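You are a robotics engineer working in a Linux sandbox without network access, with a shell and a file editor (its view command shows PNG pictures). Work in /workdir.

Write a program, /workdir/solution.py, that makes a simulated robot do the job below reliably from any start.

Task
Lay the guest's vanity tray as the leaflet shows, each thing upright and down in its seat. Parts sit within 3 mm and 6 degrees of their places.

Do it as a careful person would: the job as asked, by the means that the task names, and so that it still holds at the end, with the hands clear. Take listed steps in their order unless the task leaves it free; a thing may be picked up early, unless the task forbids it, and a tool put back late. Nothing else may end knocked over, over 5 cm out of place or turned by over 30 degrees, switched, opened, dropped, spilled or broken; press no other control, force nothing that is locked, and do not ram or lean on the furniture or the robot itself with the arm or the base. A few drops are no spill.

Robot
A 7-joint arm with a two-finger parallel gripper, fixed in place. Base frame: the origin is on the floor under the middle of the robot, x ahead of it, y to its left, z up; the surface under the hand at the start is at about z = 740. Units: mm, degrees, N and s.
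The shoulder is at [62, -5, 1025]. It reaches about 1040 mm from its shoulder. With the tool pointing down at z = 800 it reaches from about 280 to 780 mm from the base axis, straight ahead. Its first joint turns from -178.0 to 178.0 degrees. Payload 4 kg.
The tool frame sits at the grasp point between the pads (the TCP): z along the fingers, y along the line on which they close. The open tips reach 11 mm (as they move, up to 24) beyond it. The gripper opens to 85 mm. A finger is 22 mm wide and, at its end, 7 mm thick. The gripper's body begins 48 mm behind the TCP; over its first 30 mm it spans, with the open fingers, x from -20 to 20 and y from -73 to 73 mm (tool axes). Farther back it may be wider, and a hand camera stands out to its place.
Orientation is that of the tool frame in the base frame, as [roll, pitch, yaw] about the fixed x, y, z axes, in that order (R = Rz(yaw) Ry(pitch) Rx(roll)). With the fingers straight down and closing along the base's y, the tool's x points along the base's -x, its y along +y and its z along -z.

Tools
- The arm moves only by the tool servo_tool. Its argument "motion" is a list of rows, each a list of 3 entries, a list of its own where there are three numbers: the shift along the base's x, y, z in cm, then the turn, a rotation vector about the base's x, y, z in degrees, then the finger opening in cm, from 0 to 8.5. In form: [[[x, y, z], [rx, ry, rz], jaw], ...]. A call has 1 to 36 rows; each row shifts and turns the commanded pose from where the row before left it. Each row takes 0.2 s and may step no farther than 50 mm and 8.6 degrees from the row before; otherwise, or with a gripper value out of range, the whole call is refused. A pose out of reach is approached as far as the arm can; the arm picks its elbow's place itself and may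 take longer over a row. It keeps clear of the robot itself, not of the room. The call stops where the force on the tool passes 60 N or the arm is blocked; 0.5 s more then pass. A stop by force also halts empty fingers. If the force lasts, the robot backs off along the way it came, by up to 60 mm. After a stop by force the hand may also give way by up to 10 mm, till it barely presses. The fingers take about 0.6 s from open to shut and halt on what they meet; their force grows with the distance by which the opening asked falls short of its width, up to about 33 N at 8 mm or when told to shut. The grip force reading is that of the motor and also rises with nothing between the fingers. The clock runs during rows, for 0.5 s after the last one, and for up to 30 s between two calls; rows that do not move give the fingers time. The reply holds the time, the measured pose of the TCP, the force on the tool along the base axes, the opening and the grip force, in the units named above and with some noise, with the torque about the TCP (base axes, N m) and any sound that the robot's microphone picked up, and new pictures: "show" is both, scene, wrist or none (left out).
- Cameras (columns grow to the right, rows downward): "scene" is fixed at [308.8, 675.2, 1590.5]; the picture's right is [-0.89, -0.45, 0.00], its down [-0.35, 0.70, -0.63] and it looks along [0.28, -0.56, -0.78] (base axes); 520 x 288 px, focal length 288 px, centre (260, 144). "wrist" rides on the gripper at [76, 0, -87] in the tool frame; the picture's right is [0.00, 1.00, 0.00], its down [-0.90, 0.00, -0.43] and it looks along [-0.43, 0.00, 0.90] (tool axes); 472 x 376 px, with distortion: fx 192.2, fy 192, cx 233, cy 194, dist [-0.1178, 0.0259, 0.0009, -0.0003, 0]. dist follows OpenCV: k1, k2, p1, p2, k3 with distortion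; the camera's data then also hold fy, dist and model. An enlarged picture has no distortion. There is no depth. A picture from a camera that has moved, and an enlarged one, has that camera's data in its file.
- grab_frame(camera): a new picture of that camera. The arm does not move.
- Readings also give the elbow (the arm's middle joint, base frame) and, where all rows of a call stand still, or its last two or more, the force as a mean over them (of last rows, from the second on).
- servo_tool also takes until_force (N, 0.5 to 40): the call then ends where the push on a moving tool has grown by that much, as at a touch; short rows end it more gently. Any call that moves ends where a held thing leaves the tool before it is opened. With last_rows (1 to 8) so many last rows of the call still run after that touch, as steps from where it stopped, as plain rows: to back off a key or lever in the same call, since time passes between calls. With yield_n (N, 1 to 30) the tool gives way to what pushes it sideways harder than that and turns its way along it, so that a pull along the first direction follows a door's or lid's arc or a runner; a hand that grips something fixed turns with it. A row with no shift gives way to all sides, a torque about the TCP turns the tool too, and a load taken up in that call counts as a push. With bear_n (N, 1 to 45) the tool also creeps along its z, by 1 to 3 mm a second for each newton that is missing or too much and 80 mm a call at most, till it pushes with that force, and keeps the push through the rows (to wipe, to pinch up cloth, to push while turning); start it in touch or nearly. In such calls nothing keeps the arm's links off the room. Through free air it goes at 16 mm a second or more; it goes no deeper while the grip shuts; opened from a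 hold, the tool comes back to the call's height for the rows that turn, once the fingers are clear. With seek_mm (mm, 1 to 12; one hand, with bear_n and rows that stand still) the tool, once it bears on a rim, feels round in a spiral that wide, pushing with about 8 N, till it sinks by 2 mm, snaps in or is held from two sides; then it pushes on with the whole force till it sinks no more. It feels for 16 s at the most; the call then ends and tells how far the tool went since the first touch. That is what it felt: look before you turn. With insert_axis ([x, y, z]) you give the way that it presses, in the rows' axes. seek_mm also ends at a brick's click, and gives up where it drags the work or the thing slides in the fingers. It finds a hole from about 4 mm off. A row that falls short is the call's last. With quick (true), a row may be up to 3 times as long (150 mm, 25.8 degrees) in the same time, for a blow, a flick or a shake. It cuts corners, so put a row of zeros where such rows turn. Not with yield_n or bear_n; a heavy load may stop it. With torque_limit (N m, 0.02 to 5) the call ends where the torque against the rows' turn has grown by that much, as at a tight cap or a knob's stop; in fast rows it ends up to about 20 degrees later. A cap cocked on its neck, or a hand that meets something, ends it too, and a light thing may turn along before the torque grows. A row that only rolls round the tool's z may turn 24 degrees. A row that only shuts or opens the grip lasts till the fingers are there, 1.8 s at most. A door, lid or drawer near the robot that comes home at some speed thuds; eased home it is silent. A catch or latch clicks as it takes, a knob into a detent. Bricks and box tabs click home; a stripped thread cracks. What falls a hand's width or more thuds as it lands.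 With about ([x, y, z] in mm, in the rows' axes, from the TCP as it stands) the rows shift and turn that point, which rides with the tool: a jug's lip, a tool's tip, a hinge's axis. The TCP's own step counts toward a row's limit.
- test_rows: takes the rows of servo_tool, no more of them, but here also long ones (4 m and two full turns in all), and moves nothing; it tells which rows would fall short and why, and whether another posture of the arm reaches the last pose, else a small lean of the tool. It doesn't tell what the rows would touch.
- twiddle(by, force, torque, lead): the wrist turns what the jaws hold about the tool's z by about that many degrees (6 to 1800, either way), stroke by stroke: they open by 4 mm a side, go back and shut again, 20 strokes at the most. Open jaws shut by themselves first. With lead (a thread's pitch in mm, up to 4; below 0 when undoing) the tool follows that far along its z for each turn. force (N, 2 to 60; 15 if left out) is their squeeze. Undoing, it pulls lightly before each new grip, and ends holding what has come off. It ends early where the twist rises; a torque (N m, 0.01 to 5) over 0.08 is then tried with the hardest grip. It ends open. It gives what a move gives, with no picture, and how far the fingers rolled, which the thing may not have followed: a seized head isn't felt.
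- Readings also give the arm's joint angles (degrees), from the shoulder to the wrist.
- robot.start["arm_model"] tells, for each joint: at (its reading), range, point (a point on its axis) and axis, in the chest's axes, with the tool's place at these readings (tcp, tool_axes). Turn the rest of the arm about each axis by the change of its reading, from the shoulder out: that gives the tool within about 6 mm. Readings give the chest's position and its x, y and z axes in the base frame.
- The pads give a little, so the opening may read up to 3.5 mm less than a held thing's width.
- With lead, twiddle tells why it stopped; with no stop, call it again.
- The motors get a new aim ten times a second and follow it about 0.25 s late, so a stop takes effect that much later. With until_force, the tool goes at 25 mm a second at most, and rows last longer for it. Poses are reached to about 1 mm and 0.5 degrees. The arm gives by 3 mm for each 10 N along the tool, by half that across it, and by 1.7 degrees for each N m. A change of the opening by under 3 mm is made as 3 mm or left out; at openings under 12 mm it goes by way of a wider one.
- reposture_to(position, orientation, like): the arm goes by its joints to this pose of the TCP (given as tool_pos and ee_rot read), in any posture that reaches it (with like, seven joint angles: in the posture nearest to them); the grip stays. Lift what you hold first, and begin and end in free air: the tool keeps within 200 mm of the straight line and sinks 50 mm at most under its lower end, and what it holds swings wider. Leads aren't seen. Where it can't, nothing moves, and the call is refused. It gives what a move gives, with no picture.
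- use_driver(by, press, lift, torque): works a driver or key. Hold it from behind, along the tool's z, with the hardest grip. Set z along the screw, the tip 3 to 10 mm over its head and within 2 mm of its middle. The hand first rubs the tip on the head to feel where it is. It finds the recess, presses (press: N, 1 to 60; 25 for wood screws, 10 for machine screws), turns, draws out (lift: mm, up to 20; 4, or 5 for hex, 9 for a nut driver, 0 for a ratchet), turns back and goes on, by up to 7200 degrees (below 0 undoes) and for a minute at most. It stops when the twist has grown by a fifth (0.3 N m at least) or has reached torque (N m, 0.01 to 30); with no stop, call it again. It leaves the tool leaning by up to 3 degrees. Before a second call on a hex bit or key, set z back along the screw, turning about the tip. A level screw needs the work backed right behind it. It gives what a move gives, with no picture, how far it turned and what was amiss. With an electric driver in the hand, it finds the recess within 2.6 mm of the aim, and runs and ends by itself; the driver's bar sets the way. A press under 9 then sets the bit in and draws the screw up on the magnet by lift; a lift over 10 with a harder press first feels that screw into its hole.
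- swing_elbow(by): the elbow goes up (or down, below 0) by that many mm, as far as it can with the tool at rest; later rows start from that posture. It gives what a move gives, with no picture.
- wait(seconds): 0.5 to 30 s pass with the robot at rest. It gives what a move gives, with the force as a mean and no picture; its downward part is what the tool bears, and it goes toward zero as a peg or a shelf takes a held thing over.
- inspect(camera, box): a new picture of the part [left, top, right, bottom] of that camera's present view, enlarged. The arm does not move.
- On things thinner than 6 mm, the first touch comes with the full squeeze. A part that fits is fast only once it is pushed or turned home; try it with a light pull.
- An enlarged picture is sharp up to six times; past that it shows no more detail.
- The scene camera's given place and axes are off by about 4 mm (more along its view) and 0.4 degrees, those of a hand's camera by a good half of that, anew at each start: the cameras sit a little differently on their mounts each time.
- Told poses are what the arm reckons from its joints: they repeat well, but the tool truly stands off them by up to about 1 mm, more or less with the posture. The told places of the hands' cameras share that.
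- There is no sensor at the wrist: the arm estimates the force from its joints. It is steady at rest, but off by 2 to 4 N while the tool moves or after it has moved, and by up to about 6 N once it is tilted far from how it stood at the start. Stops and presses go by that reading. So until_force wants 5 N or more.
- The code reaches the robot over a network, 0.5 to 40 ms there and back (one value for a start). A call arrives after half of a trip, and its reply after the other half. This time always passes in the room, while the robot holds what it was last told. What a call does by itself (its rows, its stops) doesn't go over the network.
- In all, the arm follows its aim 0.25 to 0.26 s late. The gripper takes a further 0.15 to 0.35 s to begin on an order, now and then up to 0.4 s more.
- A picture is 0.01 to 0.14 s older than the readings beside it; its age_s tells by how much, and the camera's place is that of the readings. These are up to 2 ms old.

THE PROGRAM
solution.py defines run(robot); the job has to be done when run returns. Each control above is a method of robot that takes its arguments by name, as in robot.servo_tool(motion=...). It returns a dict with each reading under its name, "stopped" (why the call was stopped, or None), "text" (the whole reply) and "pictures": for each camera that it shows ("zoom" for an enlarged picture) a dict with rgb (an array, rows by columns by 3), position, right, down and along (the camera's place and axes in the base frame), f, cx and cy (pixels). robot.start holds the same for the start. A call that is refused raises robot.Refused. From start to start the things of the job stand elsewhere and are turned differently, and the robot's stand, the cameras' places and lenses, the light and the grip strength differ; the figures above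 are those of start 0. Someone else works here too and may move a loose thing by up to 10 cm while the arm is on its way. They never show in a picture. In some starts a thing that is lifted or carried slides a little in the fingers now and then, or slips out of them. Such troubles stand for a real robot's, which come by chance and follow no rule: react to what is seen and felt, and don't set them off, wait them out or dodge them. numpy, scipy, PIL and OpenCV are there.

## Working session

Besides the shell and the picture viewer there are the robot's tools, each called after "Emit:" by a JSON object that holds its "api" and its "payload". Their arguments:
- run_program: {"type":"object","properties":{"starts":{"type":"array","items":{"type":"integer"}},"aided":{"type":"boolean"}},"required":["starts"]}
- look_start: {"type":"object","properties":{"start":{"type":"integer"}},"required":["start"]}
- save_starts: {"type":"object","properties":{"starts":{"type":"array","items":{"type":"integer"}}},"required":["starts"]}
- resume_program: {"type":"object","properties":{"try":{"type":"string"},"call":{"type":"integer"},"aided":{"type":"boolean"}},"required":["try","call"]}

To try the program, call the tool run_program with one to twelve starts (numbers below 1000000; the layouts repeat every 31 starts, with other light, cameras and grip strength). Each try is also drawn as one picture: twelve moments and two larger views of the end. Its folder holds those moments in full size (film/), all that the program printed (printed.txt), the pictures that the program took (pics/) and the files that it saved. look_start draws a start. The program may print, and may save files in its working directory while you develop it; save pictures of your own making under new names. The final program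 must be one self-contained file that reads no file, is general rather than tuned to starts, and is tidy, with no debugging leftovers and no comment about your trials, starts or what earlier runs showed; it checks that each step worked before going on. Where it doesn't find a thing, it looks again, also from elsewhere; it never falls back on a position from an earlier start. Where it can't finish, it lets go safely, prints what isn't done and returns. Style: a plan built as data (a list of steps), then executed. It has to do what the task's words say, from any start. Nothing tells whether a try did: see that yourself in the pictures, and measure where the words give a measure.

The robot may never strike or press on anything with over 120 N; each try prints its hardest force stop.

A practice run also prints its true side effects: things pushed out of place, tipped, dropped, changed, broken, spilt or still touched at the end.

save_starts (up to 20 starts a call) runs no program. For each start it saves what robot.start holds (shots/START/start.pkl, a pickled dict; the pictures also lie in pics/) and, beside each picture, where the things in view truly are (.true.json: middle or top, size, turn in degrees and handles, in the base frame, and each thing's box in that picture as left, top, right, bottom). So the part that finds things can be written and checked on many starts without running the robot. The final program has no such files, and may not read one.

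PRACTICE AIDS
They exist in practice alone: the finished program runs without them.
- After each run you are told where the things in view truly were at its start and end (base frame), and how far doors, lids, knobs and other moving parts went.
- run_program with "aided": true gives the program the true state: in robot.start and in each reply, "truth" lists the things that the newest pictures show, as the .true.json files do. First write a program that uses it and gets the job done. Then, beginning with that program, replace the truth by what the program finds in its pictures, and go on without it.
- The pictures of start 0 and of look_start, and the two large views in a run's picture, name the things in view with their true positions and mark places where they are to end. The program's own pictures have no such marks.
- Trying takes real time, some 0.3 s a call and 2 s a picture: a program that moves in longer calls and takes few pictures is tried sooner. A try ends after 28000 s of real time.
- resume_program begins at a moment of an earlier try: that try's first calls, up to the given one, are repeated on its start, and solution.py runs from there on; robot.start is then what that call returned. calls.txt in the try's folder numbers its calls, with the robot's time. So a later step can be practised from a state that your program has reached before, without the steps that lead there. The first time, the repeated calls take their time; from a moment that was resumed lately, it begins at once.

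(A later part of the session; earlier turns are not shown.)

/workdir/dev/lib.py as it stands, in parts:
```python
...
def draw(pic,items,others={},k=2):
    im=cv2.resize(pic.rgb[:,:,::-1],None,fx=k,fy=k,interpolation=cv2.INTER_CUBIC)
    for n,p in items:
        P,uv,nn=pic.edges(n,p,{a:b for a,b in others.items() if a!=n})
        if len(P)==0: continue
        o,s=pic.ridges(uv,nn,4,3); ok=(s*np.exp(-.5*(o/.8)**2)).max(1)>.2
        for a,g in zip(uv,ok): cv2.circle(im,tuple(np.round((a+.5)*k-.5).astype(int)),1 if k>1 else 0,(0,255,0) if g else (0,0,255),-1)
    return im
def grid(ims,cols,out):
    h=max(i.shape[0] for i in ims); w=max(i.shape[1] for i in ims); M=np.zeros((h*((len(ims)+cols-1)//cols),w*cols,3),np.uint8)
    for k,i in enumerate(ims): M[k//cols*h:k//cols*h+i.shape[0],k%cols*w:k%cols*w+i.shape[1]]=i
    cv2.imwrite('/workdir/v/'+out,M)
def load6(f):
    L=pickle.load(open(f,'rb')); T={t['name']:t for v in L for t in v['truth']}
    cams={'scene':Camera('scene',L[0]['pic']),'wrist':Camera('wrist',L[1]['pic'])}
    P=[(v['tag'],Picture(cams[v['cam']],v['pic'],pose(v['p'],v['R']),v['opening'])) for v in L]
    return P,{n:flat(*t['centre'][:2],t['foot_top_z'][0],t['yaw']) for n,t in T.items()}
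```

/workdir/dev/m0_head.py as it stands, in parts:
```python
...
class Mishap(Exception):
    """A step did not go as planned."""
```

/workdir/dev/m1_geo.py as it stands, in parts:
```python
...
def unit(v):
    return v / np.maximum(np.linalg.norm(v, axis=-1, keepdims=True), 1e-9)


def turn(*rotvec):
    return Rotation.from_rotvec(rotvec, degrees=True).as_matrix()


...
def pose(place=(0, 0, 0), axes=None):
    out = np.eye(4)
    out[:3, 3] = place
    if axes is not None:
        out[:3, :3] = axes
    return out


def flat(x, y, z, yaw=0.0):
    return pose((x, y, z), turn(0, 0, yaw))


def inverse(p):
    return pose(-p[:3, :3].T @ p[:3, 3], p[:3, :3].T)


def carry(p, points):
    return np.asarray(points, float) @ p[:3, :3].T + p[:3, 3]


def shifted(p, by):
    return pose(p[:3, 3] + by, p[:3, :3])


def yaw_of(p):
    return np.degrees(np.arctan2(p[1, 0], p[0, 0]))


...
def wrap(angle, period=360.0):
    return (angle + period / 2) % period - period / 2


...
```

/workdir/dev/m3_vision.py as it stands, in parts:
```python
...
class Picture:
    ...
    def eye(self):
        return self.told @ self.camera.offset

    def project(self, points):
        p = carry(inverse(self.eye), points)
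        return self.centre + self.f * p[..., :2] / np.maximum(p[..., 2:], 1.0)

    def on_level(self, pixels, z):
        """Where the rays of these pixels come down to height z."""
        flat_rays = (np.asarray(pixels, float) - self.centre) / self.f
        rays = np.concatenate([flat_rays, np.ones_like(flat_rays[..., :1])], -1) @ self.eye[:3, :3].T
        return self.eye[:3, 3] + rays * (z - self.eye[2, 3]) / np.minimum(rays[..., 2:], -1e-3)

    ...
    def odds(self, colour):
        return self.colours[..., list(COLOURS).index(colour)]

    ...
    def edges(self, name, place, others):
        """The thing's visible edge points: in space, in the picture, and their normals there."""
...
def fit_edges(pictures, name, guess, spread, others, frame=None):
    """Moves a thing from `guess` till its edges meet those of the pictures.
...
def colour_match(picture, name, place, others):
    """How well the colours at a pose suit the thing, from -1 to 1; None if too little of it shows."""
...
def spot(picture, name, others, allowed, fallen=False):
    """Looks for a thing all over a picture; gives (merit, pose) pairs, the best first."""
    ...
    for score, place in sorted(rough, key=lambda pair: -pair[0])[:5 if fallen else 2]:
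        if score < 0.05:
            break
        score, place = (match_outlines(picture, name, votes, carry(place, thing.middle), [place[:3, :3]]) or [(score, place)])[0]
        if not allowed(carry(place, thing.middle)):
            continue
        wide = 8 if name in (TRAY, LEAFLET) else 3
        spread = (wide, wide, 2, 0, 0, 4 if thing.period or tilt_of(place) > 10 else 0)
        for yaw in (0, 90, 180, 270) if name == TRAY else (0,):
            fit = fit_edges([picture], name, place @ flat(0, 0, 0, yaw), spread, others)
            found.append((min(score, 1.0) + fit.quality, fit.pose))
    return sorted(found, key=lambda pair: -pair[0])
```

View /workdir/v/a.png

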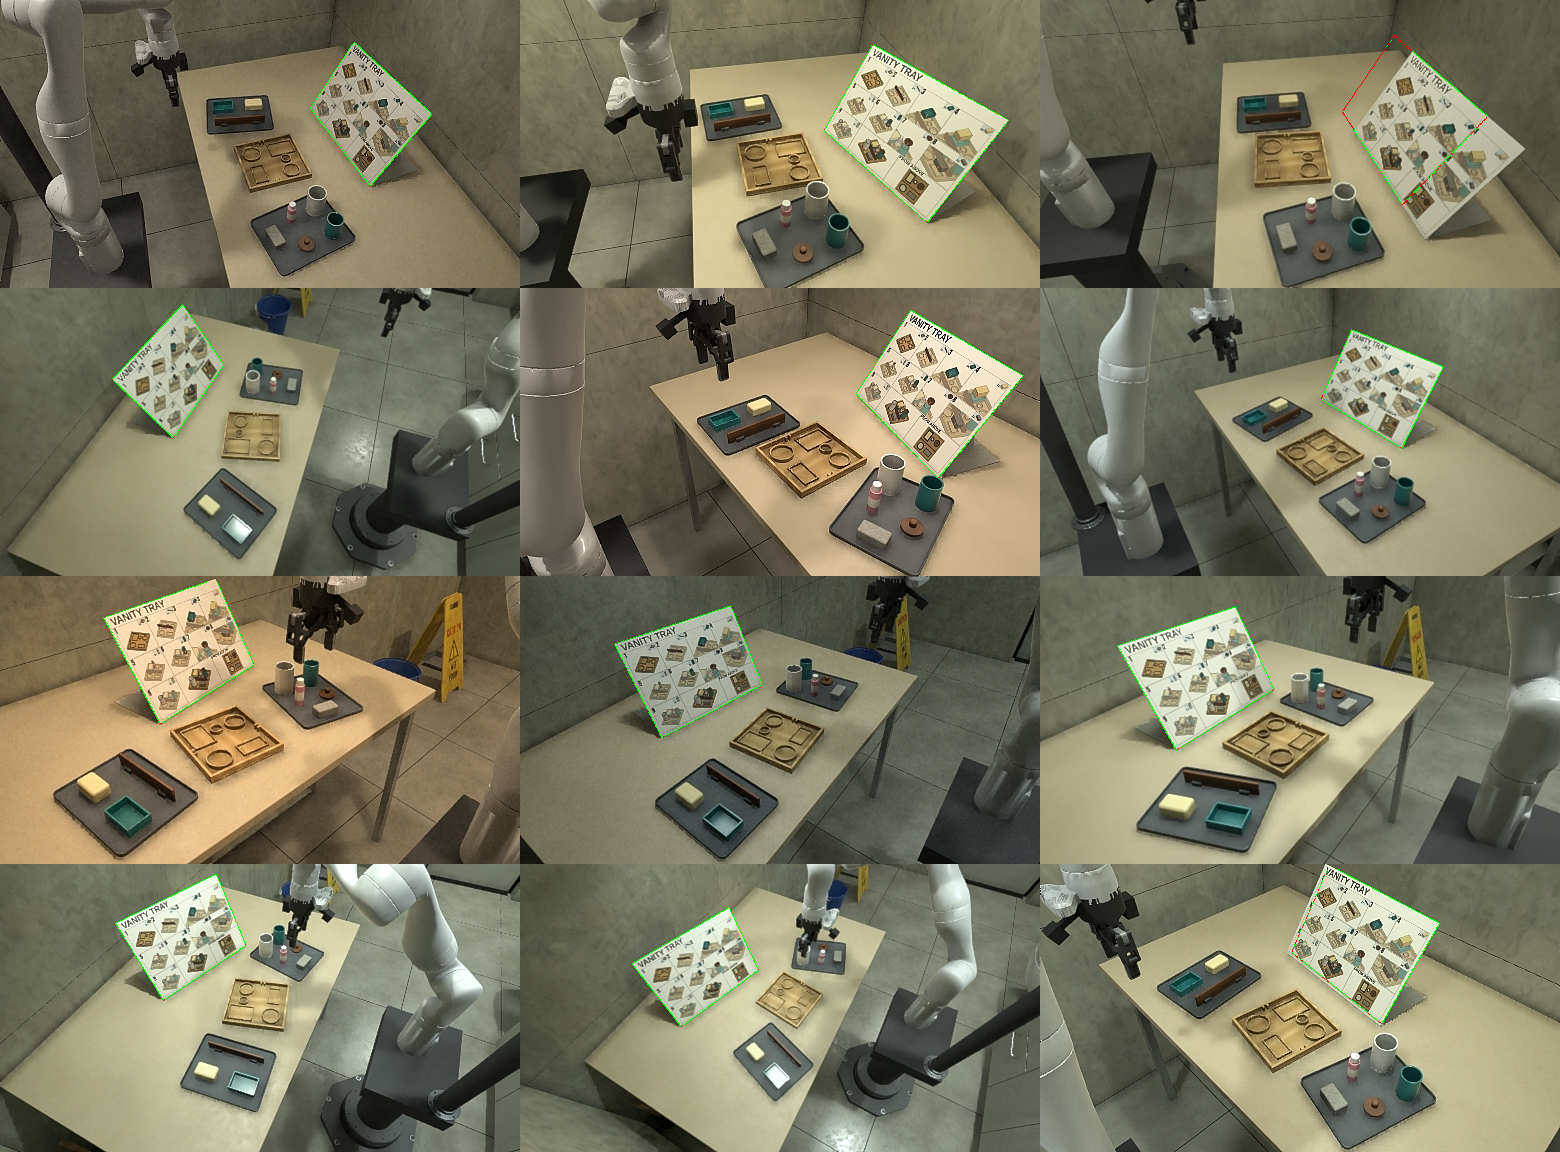

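```bash
cd /workdir/dev; python3 - <<'E'
s=open('m3_vision.py').read()
s=s.replace('''        for yaw in (0, 90, 180, 270) if name == TRAY else (0,):
            fit = fit_edges([picture], name, place @ flat(0, 0, 0, yaw), spread, others)
''','''        variants = {TRAY: [flat(0, 0, 0, yaw) for yaw in (0, 90, 180, 270)],
                    LEAFLET: [flat(x, 0, 0) for x in range(-120, 121, 20)]}
        for variant in variants.get(name, [np.eye(4)]):
            fit = fit_edges([picture], name, place @ variant, spread, others)
''')
s=s.rstrip()+'''


def table_outline(picture):
    """The table top's outline in the base frame."""
    top = cv2.morphologyEx((picture.odds("table") > 0.6).astype(np.uint8), cv2.MORPH_OPEN, np.ones((5, 5)))
    rows, columns = np.nonzero(top)
    ground = picture.on_level(np.stack([columns, rows], 1), TABLE_Z)[:, :2]
    return cv2.convexHull(ground[np.linalg.norm(ground, axis=1) < 1100].astype(np.float32))[:, 0]


def within(outline, points, margin=0.0):
    """Which points lie over a convex outline, by at least the margin."""
    sides = unit(np.roll(outline, -1, 0) - outline)
    inward = sides[:, ::-1] * [-1, 1]
    return np.all(points[..., :2] @ inward.T - np.sum(outline * inward, 1) > margin, -1)


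'''
open('m3_vision.py','w').write(s)
E
cat > t_wide.py <<'E'
from lib import *
import sys
ims=[]
for f in sorted(glob.glob('/workdir/runs/006_*/log.pkl')):
    P,T=load6(f); pic=P[0][1]; t=time.time()
    out=table_outline(pic); allowed=lambda g: within(out,g,10)
    c=spot(pic,LEAFLET,{},allowed)
    known={LEAFLET:c[0][1]}
    line=f'{f[-15:-8]} leaf {c[0][0]:.2f} {np.round(carry(inverse(T["vanity tray leaflet"]),c[0][1][:3,3]))}'
    print(line,np.round(out[:,0].min()))
    for n in [TRAY]+[s.part for s in PLAN]:
        res=[]
        for tag,p in P[1:4]:
            for m,pl in spot(p,n,known,allowed): res.append((m,np.linalg.norm((pl-T[n])[:2,3]),wrap(yaw_of(pl)-yaw_of(T[n]),THINGS[n].period or 1e-3),pl))
        res.sort(key=lambda r:-r[0])
        good=[r for r in res if r[1]<10 and abs(r[2])<10]; bad=[r for r in res if not(r[1]<10 and abs(r[2])<10)]
        print('   %-17s good %s | bad %s'%(n,' '.join('%.2f(%.1f,%.0f)'%r[:3] for r in good[:3]),' '.join('%.2f(%.0f,%.0f)'%r[:3] for r in bad[:2])))
    print('   time',round(time.time()-t,1))
E
python3 t_wide.py
```

```text
_start1 leaf 1.41 [  5. -99.   9.] 356.0
   vanity tray       good 1.60(0.6,-0) 1.59(1.6,-0) 1.57(1.6,-0) | bad 1.32(1,180) 1.31(2,180)
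   divider strip     good 1.70(1.7,-0) 1.69(1.8,-0) 1.64(2.1,-1) | bad 
   soap rest         good 1.73(1.7,-0) 1.72(1.7,-0) | bad 1.06(677,-43) 1.05(677,-43)
   guest soap        good 1.60(0.9,0) 1.57(0.9,0) | bad 
   lotion miniature  good 1.59(1.5,0) 1.50(1.8,0) | bad 
   cotton jar        good 1.65(1.2,0) 1.63(1.1,0) 1.62(1.6,0) | bad 0.64(657,0) 0.63(651,0)
   jar stopper       good 1.77(2.3,0) 1.77(2.3,0) 1.67(1.6,0) | bad 
   pumice stone      good 1.55(6.3,-1) 1.48(2.3,-1) 1.38(3.2,-3) | bad 
   rinsing cup       good 1.71(1.3,0) 1.70(1.3,0) 1.54(1.0,0) | bad 
   time 8.0
start13 leaf 1.24 [  1. -98.  -0.] 465.0
   vanity tray       good 1.58(0.6,0) 1.57(0.6,0) 1.38(1.7,0) | bad 1.26(1,-180) 1.25(1,-180)
   divider strip     good 1.73(0.9,0) 1.72(0.9,0) 1.27(0.4,0) | bad 
   soap rest         good 1.81(1.5,0) 1.81(1.6,0) 1.78(0.6,1) | bad 0.88(608,7) 0.84(611,9)
   guest soap        good 1.54(2.6,1) 1.52(3.4,1) 1.51(3.3,-0) | bad 
   lotion miniature  good 1.60(0.9,0) 1.58(1.0,0) 1.52(0.8,0) | bad 
   cotton jar        good 1.63(3.0,0) 1.61(3.1,0) 1.38(2.7,0) | bad 0.95(602,0) 0.93(602,0)
   jar stopper       good 1.81(2.5,0) 1.81(2.5,0) 1.71(1.0,0) | bad 
   pumice stone      good 1.59(0.7,1) 1.59(0.7,1) 1.40(2.2,0) | bad 
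   rinsing cup       good 1.74(2.0,0) 1.73(2.2,0) 1.59(1.2,0) | bad 
   time 8.2
start14 leaf 1.21 [ -6. -95.   8.] 364.0
   vanity tray       good 1.82(0.8,0) 1.82(0.8,0) 1.76(0.8,-0) | bad 1.50(1,-180) 1.50(1,-180)
   divider strip     good 1.74(2.1,-0) 1.73(2.1,-0) 1.30(1.7,-0) | bad 
   soap rest         good 1.83(0.7,-0) 1.82(0.7,-0) 1.76(1.7,0) | bad 1.04(623,3) 1.02(623,5)
   guest soap        good 1.52(3.0,1) 1.50(4.8,-1) 1.50(4.7,-1) | bad 
   lotion miniature  good 1.72(0.7,0) 1.36(1.2,0) | bad 
   cotton jar        good 1.78(1.7,0) 1.77(1.6,0) 1.44(1.7,0) | bad 0.92(613,0) 0.84(612,0)
   jar stopper       good 1.82(2.0,0) 1.82(2.0,0) 1.78(2.5,0) | bad 
   pumice stone      good 1.81(1.2,-1) 1.80(1.2,-1) 1.42(1.7,-5) | bad 1.06(184,-72)
   rinsing cup       good 1.60(1.5,0) 1.59(1.4,0) 1.50(1.1,0) | bad 
   time 8.4
start15 leaf 1.40 [ -5. -87.   8.] 475.0
   vanity tray       good 1.55(2.2,0) 1.54(2.2,0) 1.48(1.5,0) | bad 1.24(2,-180) 1.24(2,-180)
   divider strip     good 1.78(3.2,0) 1.75(3.2,0) 1.61(4.0,0) | bad 
   soap rest         good 1.82(1.2,0) 1.82(1.3,0) 1.69(1.7,0) | bad 0.76(689,17) 0.68(690,7)
   guest soap        good 1.61(8.6,0) 1.61(7.8,-0) 1.57(7.2,1) | bad 
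   lotion miniature  good 1.81(4.0,0) 1.80(3.9,0) 1.63(3.2,0) | bad 
   cotton jar        good 1.27(4.9,0) 1.27(4.8,0) | bad 0.82(672,0) 0.82(672,0)
   jar stopper       good 1.79(4.5,0) 1.79(4.5,0) 1.57(3.2,0) | bad 
   pumice stone      good 1.57(3.6,1) 1.49(7.2,-0) 1.49(7.2,-0) | bad 1.32(205,-69)
   rinsing cup       good 1.67(3.7,0) 1.66(3.7,0) 1.55(4.5,0) | bad 
   time 8.3
start17 leaf 1.35 [  4. -87.  -4.] 419.0
   vanity tray       good 1.55(1.7,-0) 1.53(2.9,-0) 1.53(2.9,-0) | bad 1.28(2,180) 1.24(2,180)
   divider strip     good 1.65(1.2,0) 1.64(1.2,0) 1.23(2.2,0) | bad 
   soap rest         good 1.78(2.6,0) 1.75(2.6,0) 1.72(1.4,-0) | bad 1.05(603,10) 1.05(603,10)
   guest soap        good 1.48(2.7,-1) 1.48(2.8,-0) 1.39(2.5,0) | bad 
   lotion miniature  good 1.67(2.2,0) 1.64(2.2,0) 1.39(2.5,0) | bad 
   cotton jar        good 1.70(3.3,0) 1.70(3.3,0) 1.31(1.9,0) | bad 0.81(590,0) 0.80(590,0)
   jar stopper       good 1.73(2.4,0) 1.73(2.4,0) 1.57(3.1,0) | bad 
   pumice stone      good 1.56(1.0,-1) 1.55(1.0,-1) 1.32(3.4,-4) | bad 1.19(178,-73)
   rinsing cup       good 1.58(2.0,0) 1.56(2.0,0) 1.47(1.8,0) | bad 
   time 8.5
start18 leaf 1.36 [ -0. -92.   5.] 412.0
   vanity tray       good 1.62(1.3,-0) 1.61(1.3,-0) 1.58(1.8,-0) | bad 1.25(8,180) 1.25(8,180)
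   divider strip     good 1.65(1.3,0) 1.64(1.3,0) 1.13(7.2,0) | bad 
   soap rest         good 1.80(5.0,1) 1.79(5.0,1) 1.79(1.5,0) | bad 1.00(637,-18) 0.97(636,-19)
   guest soap        good 1.45(1.5,1) 1.44(1.3,1) 1.43(7.9,0) | bad 
   lotion miniature  good 1.67(6.0,0) 1.67(6.1,0) 1.34(2.6,0) | bad 
   cotton jar        good 1.53(3.2,0) 1.52(3.2,0) 1.15(6.4,0) | bad 0.89(637,0) 0.86(642,0)
   jar stopper       good 1.73(2.3,0) 1.73(2.3,0) 1.60(8.9,0) | bad 
   pumice stone      good 1.48(6.3,1) 1.40(2.3,1) 1.34(1.9,-5) | bad 1.15(190,-58)
   rinsing cup       good 1.65(1.8,0) 1.64(1.8,0) 1.43(3.6,0) | bad 
   time 8.5
start19 leaf 1.33 [ -1. -97.   8.] 418.0
   vanity tray       good 1.76(3.2,0) 1.69(3.2,0) 1.60(3.0,0) | bad 1.45(3,-180) 1.38(3,-180)
   divider strip     good 1.72(5.1,-0) 1.70(5.0,-0) 1.32(3.4,-0) | bad 
   soap rest         good 1.82(3.5,-0) 1.80(3.5,-0) 1.66(3.7,-0) | bad 1.00(691,-23) 0.96(692,-17)
   guest soap        good 1.49(8.3,-1) 1.47(8.5,-1) 1.43(6.5,2) | bad 1.45(15,-0)
   lotion miniature  good 1.74(1.7,0) 1.74(1.8,0) 1.52(3.7,0) | bad 
   cotton jar        good 1.78(3.2,0) 1.76(3.1,0) 1.24(2.6,0) | bad 0.86(686,0) 0.83(685,0)
   jar stopper       good 1.81(4.0,0) 1.79(4.0,0) 1.69(2.5,0) | bad 
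   pumice stone      good 1.36(4.9,-2) | bad 1.47(213,-49) 0.84(169,-40)
   rinsing cup       good 1.83(4.1,0) 1.80(4.0,0) 1.59(2.6,0) | bad 
   time 8.4
_start3 leaf 1.42 [  -0. -107.    2.] 401.0
   vanity tray       good 1.48(0.5,0) 1.48(0.6,0) 1.47(1.4,0) | bad 1.22(1,-180) 1.18(1,-180)
   divider strip     good 1.67(3.4,0) 1.67(3.3,0) 1.50(3.1,0) | bad 
   soap rest         good 1.71(1.4,-0) 1.70(1.5,-0) 1.45(2.4,-0) | bad 0.86(711,-1) 0.85(711,-1)
   guest soap        good 1.59(8.8,-0) 1.58(8.7,-0) | bad 1.36(15,1) 1.31(16,0)
   lotion miniature  good 1.76(3.0,0) 1.76(3.2,0) 1.35(2.0,0) | bad 
   cotton jar        good 1.40(3.2,0) 1.39(3.6,0) | bad 0.66(697,0) 0.65(696,0)
   jar stopper       good 1.74(3.2,0) 1.74(3.2,0) 1.58(3.4,0) | bad 
   pumice stone      good 1.56(2.6,1) 1.51(1.2,-0) 1.38(3.0,-6) | bad 1.31(206,-68)
   rinsing cup       good 1.66(3.1,0) 1.64(3.1,0) 1.42(2.7,0) | bad 
   time 8.1
_start4 leaf 1.39 [ -5. -99.  -3.] 355.0
   vanity tray       good 1.69(1.5,-0) 1.65(1.7,-0) 1.58(1.5,-0) | bad 1.38(2,180) 1.34(2,180)
   divider strip     good 1.66(2.6,-0) 1.65(2.6,-0) 1.48(1.4,-0) | bad 0.30(49,24) 0.28(52,34)
   soap rest         good 1.73(3.1,-0) 1.73(3.1,-0) 1.32(1.6,-0) | bad 1.07(640,-58) 1.07(641,-51)
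   guest soap        good 1.59(6.0,0) 1.58(5.9,-0) 1.31(0.9,-1) | bad 
   lotion miniature  good 1.68(2.6,0) 1.67(2.7,0) 1.55(1.2,0) | bad 
   cotton jar        good 1.81(0.9,0) 1.81(0.8,0) | bad 0.66(614,0) 0.66(614,0)
   jar stopper       good 1.80(1.3,0) 1.80(1.3,0) | bad 
   pumice stone      good 1.84(1.3,-1) 1.72(1.3,-1) 1.49(3.9,-1) | bad 
   rinsing cup       good 1.71(1.5,0) 1.68(1.5,0) | bad 
   time 8.4
_start6 leaf 1.25 [ 15. -94.   7.] 120.0
   vanity tray       good 1.52(2.9,-0) 1.51(2.9,-0) 1.39(1.2,-0) | bad 1.16(2,180) 1.15(2,180)
   divider strip     good 1.63(4.7,0) 1.62(4.8,0) 1.16(1.7,0) | bad 
   soap rest         good 1.68(6.9,0) 1.67(6.9,0) 1.43(7.2,1) | bad 0.99(674,-32) 0.90(676,-48)
   guest soap        good 1.65(9.4,1) 1.64(8.7,0) | bad 1.68(11,-0) 1.68(11,-0)
   lotion miniature  good 1.60(2.2,0) 1.60(2.4,0) 1.30(3.9,0) | bad 
   cotton jar        good 1.70(3.0,0) 1.69(3.0,0) | bad 0.66(670,0) 0.66(665,0)
   jar stopper       good 1.79(3.9,0) 1.79(3.9,0) 1.53(1.6,0) | bad 
   pumice stone      good 1.49(0.7,0) 1.44(1.0,0) | bad 1.02(380,13) 1.00(380,13)
   rinsing cup       good 1.69(3.9,0) 1.68(3.9,0) | bad 0.78(478,0) 0.77(478,0)
   time 8.0
_start8 leaf 1.34 [  4. -90.   6.] 320.0
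   vanity tray       good 1.82(1.9,1) 1.80(1.9,1) 1.77(2.8,0) | bad 1.53(2,-179) 1.52(2,-179)
   divider strip     good 1.68(2.1,1) 1.67(2.2,1) 1.65(1.8,1) | bad 
   soap rest         good 1.81(1.5,1) 1.79(1.5,1) | bad 1.11(692,-48) 1.10(692,-47)
   guest soap        good 1.51(5.8,1) 1.51(5.8,1) 1.49(4.8,1) | bad 
   lotion miniature  good 1.57(3.2,0) 1.42(0.5,0) | bad 
   cotton jar        good 1.64(1.7,0) 1.63(1.7,0) 1.56(5.4,0) | bad 0.87(639,0) 0.85(639,0)
   jar stopper       good 1.86(1.7,0) 1.85(1.7,0) 1.74(4.3,0) | bad 
   pumice stone      good 1.82(2.4,1) 1.65(2.3,1) | bad 1.15(161,79) 1.14(161,79)
   rinsing cup       good 1.66(3.0,0) 1.66(3.0,0) 1.64(1.3,0) | bad 
   time 8.5
_start9 leaf 1.41 [ -1. -98.  14.] 362.0
   vanity tray       good 1.85(2.0,0) 1.84(2.0,0) 1.81(1.9,0) | bad 1.53(2,-180) 1.53(2,-180)
   divider strip     good 1.64(3.0,-0) 1.61(3.1,-0) 0.96(5.3,-0) | bad 
   soap rest         good 1.82(2.0,-0) 1.81(2.1,-0) | bad 1.09(708,-62) 1.09(706,-68)
   guest soap        good 1.32(4.9,0) 1.31(4.9,0) | bad 
   lotion miniature  good 1.65(4.0,0) 1.42(2.1,0) 0.47(2.2,0) | bad 
   cotton jar        good 1.82(2.6,0) 1.82(2.7,0) 1.70(2.9,0) | bad 0.55(668,0) 0.50(664,0)
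   jar stopper       good 1.81(4.5,0) 1.81(4.5,0) 1.80(2.9,0) | bad 
   pumice stone      good 1.71(0.8,1) 1.71(0.9,1) 1.44(2.7,-0) | bad 1.54(12,3)
   rinsing cup       good 1.66(4.5,0) 1.64(4.5,0) 1.64(2.5,0) | bad 
   time 8.5
```

```bash
cd /workdir/dev; cat >> m3_vision.py <<'E'
def calibrate(pictures, tray, others):
    """Finds how the hand's camera sits on its mount from views of the tray; gives the tray's pose."""
    camera = pictures[0].camera
    for spread in ((4, 4, 3, 0.5, 0.5, 1.5), (1, 1, 1, 0.3, 0.3, 0.5)):
        sights = []
        for picture in pictures:
            fit = fit_edges([picture], TRAY, tray, spread, others)
            if fit.quality < 0.45:
                raise Mishap("the tray does not show where it was")
            points = picture.edges(TRAY, fit.pose, others)[0][::10]
            sights.append((picture, carry(inverse(fit.pose), points), picture.project(points)))

        def misfit(u):
            camera.offset = pose(u[:3], turn(*u[3:6]))
            place = flat(u[6], u[7], TABLE_Z + u[8], u[9])
            errors = [(picture.project(carry(place, points)) - pixels).ravel() / np.sqrt(len(points))
                      for picture, points, pixels in sights]
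            return np.concatenate(errors + [0.3 * u[:3] / 3, 0.3 * u[3:6] / 0.3, [0.3 * u[8] / 0.5]])

        solution = least_squares(misfit, [0, 0, 0, 0, 0, 0, *tray[:2, 3], 0, yaw_of(tray)]).x
        if np.linalg.norm(misfit(solution)) > 6:
            camera.offset = np.eye(4)
            raise Mishap("the views of the tray disagree")
        tray = flat(solution[6], solution[7], TABLE_Z, solution[9])
        calibrate.res = np.linalg.norm(misfit(solution)), solution
    return tray


E
cat > t_hover.py <<'E'
from lib import *
import sys
np.set_printoptions(suppress=True,precision=2,linewidth=200)
E={s.part:[] for s in PLAN}; ims={s.part:[] for s in PLAN}
for f in sorted(glob.glob('/workdir/runs/006_*/log.pkl')):
    P,T=load6(f); t=time.time()
    K={n:p for n,p in T.items() if n in THINGS}
    P[1][1].colours
    tray=calibrate([p for tag,p in P if tag=='tray'],shifted(T[TRAY],[2,-1,0]),K)
    print(f[-15:-8],round(calibrate.res[0],2),calibrate.res[1][:6],round(calibrate.res[1][8],2),(tray-T[TRAY])[:2,3],round(yaw_of(tray)-yaw_of(T[TRAY]),2),round(time.time()-t,1))
    for tag,p in P[9:]:
        ft=fit_edges([p],tag,shifted(T[tag],[3,-3,0]),(4,4,0.3,0,0,3 if THINGS[tag].period else 0),K)
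        f6=fit_edges([p],tag,ft.pose,(2,2,3,0,0,1 if THINGS[tag].period else 0),K)
        back=inverse(p.hand)[:3,:3]
        E[tag].append([*(back@(ft.pose-T[tag])[:3,3])[:2],wrap(yaw_of(ft.pose)-yaw_of(T[tag]),THINGS[tag].period or 1e-3),ft.quality,f6.pose[2,3]-744,f6.quality,colour_match(p,tag,ft.pose,K) or -9])
        ims[tag].append(draw(p,[(tag,ft.pose)],K,k=1))
for n,e in E.items():
    e=np.array(e); print('%-17s mean'%n,e.mean(0),'sd',e.std(0),'min',e.min(0)[[3,6]])
    grid(ims[n],4,n.split()[-1]+'.png')
E
python3 t_hover.py
```

```text
_start1 0.36 [-1.23  0.03 -1.19  0.07 -0.04 -0.  ] -0.03 [-0.33  1.02] -0.04 1.1
start13 0.43 [ 0.76 -0.23 -0.54  0.05  0.02  0.01] -0.0 [ 0.52 -0.32] 0.37 0.9
start14 0.38 [ 0.1   0.29 -0.91 -0.07 -0.03 -0.02] -0.03 [-0.1   0.75] 0.12 0.9
start15 0.72 [-1.11  1.04  3.59 -0.06 -0.03  0.01] 0.09 [-0.55  0.09] 0.22 1.0
start17 0.72 [ 1.78 -1.23 -1.72  0.08  0.04 -0.02] -0.04 [ 1.37 -1.29] -0.11 1.0
start18 1.14 [ 0.64  0.38 -7.45  0.    0.05 -0.02] -0.21 [-0.16  0.79] -0.34 1.0
start19 0.45 [ 2.05  0.54  2.43 -0.09  0.1  -0.  ] 0.06 [-0.37 -0.61] 0.32 1.0
_start3 0.49 [ 0.58 -1.11  4.36  0.03  0.05  0.  ] 0.13 [ 0.01 -1.09] 0.27 1.1
_start4 0.59 [ 0.81 -0.68  3.96 -0.01  0.04  0.01] 0.11 [-0.79  0.03] -0.3 1.0
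_start6 0.72 [-0.36  0.18  5.54 -0.09  0.11  0.05] 0.14 [-0.15  0.63] -0.29 0.9
_start8 0.38 [-0.74  0.68  1.67 -0.01 -0.04 -0.01] 0.04 [0.71 0.44] 0.52 0.9
_start9 0.4 [1.46 0.31 1.93 0.   0.08 0.  ] 0.05 [-0.   -0.14] 0.48 1.0
divider strip     mean [-0.4   0.01  0.16  0.99 -1.78  0.99  0.98] sd [1.17 0.76 0.3  0.01 1.6  0.01 0.01] min [0.96 0.96]
soap rest         mean [ 0.7  -0.48  0.1   0.67  0.91  0.74  0.92] sd [1.33 0.57 0.29 0.07 3.31 0.05 0.05] min [0.54 0.82]
guest soap        mean [ 0.16  0.14  0.14  1.   -0.3   1.    0.81] sd [0.7  0.81 0.28 0.   0.52 0.   0.03] min [0.99 0.76]
lotion miniature  mean [-0.06  0.11  0.    0.88  0.61  0.87  0.9 ] sd [0.41 1.02 0.   0.05 0.48 0.06 0.04] min [0.77 0.83]
cotton jar        mean [-0.18 -0.1   0.    0.88 -0.39  0.88  0.78] sd [0.74 1.   0.   0.08 0.43 0.08 0.08] min [0.67 0.66]
jar stopper       mean [ 0.06 -0.08  0.    0.78 -2.12  0.78  0.95] sd [0.9  0.77 0.   0.06 1.92 0.06 0.01] min [0.7  0.93]
pumice stone      mean [-0.17  0.18  0.19  0.83 -1.87  0.89  0.81] sd [0.75 0.7  0.78 0.07 0.75 0.03 0.02] min [0.63 0.77]
rinsing cup       mean [-0.22 -0.15  0.    0.96 -0.03  0.96  0.39] sd [0.63 0.69 0.   0.03 0.34 0.03 0.13] min [0.88 0.12]
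```

View /workdir/v/rest.png

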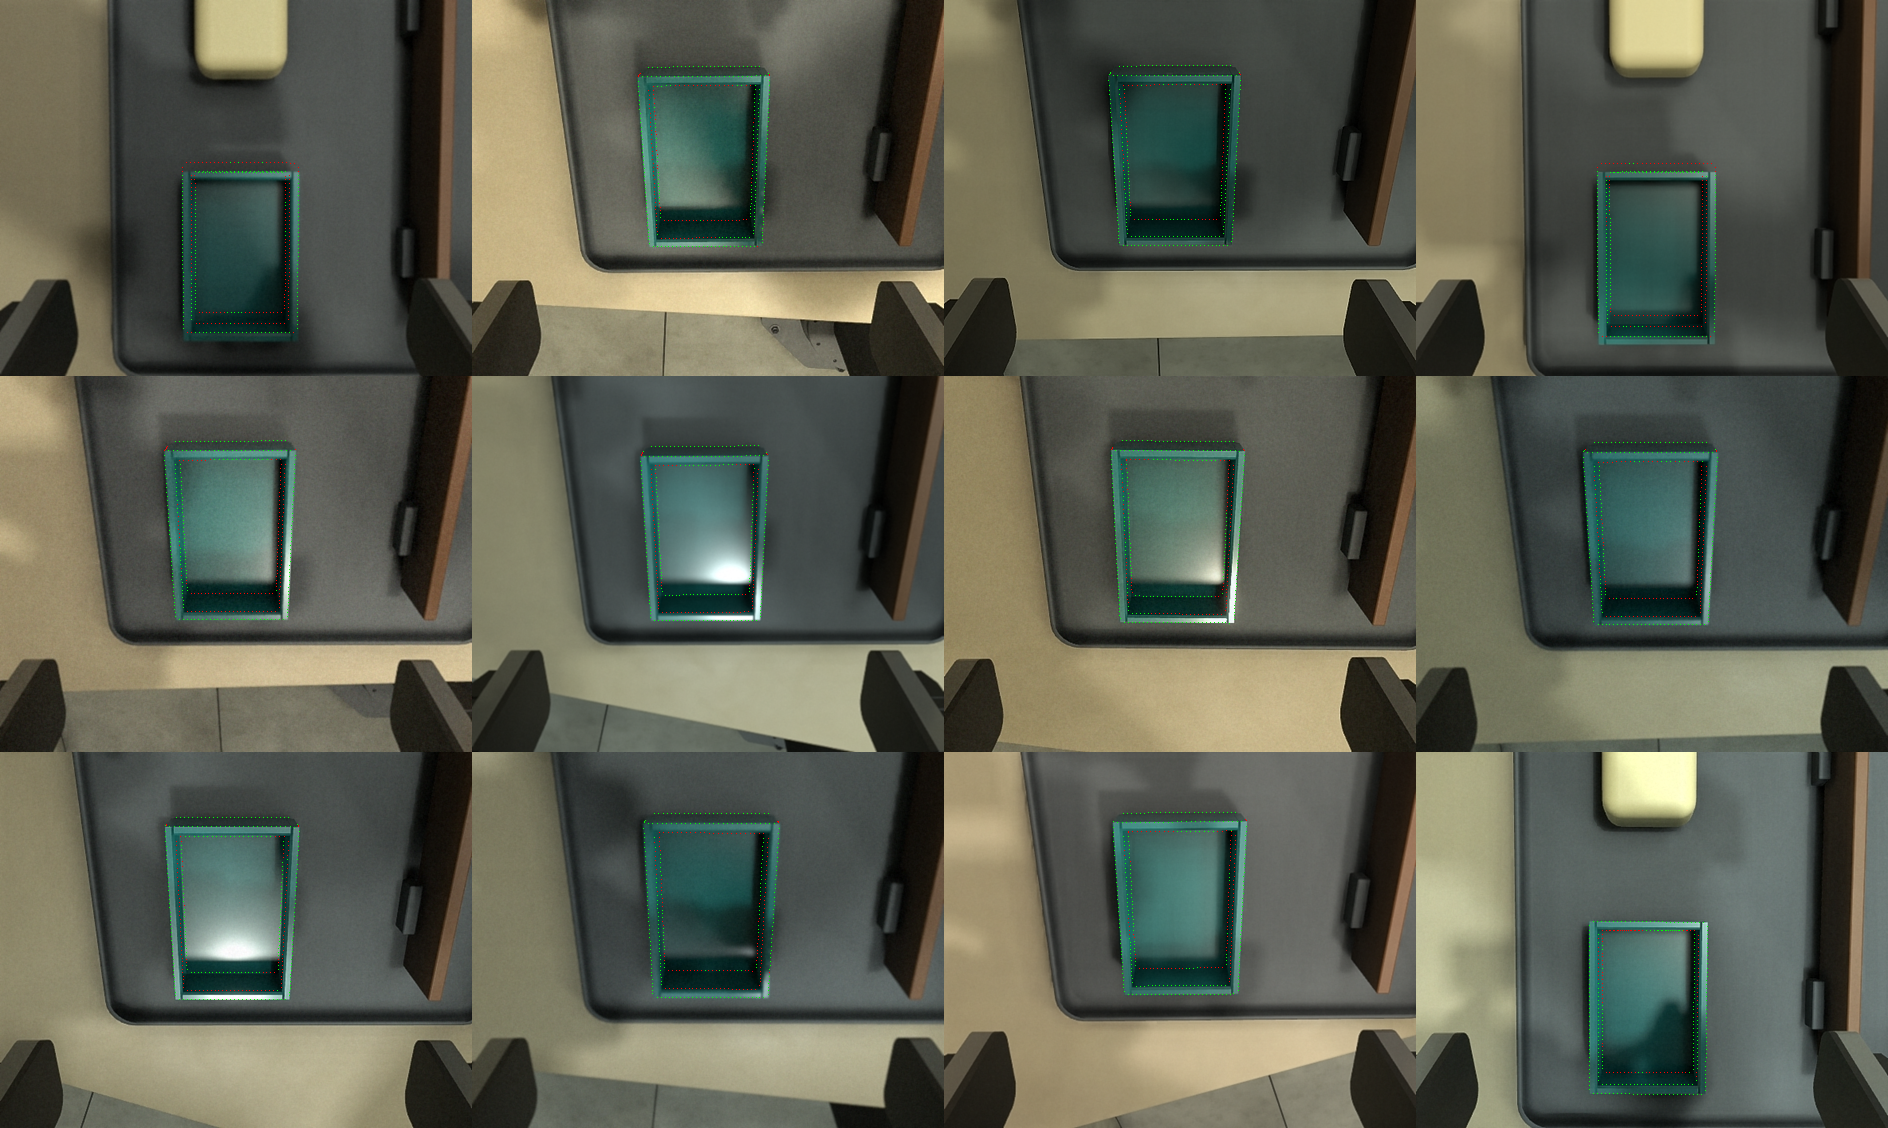

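View /workdir/v/stopper.png

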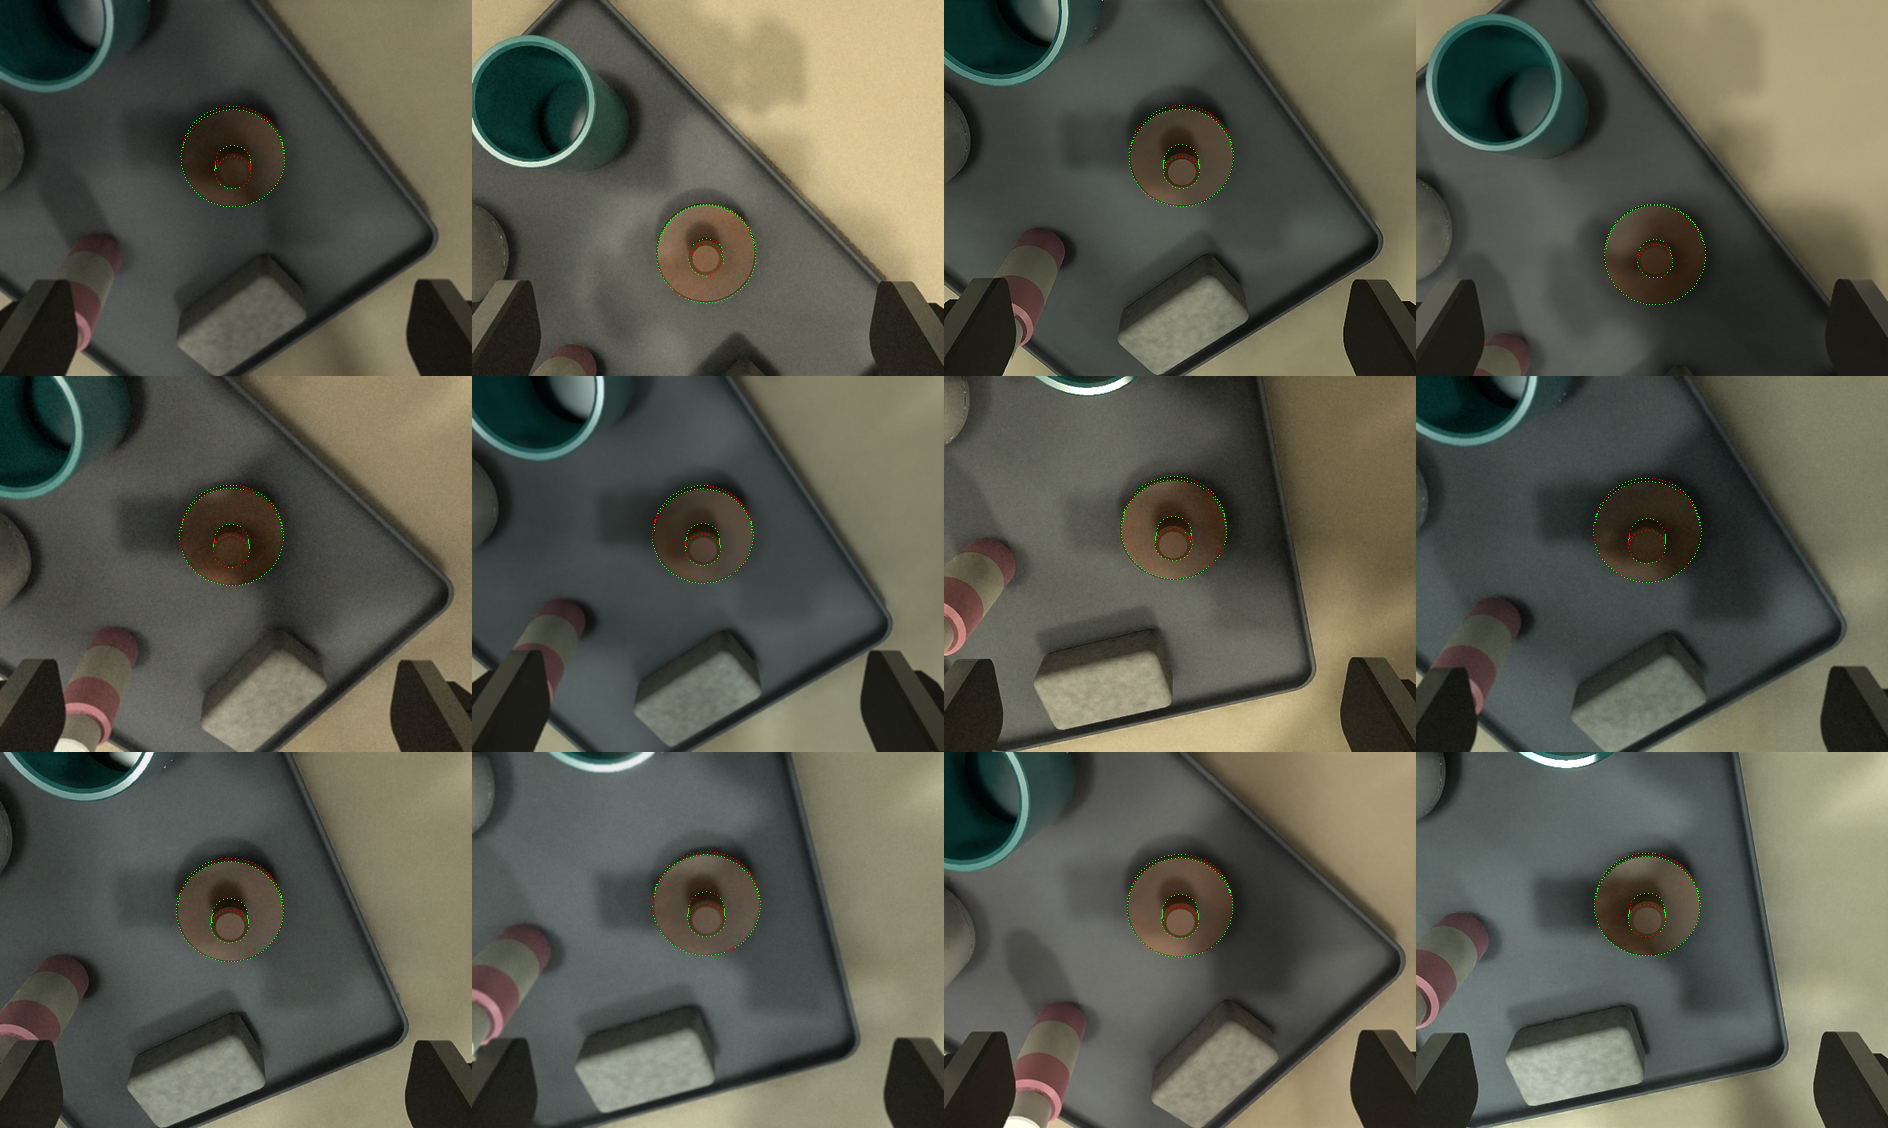

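```bash
cd /workdir/dev; cat > t_rest.py <<'E'
from lib import *
ims=[]
for f in ['006_start13','006_start9','006_start8']:
    P,T=load6(f'/workdir/runs/{f}/log.pkl'); p=dict(P)['soap rest']
    c=p.project(carry(T['soap rest'],[0,0,12])).astype(int)
    im=p.rgb[c[1]-105:c[1]+105,c[0]-75:c[0]+75,::-1]
    im=np.clip((im/255.)**.7*255,0,255).astype(np.uint8)
    ims.append(cv2.resize(im,None,fx=4.5,fy=4.5,interpolation=cv2.INTER_CUBIC))
grid(ims,3,'a.png')
E
python3 t_rest.py; python3 -c "
import json
for t in json.load(open('/workdir/shots/0/pics/'+[f for f in __import__('os').listdir('/workdir/shots/0/pics') if 'scene' in f and 'true' in f][0])): print(t)
"
```

```text
time_s
things
```

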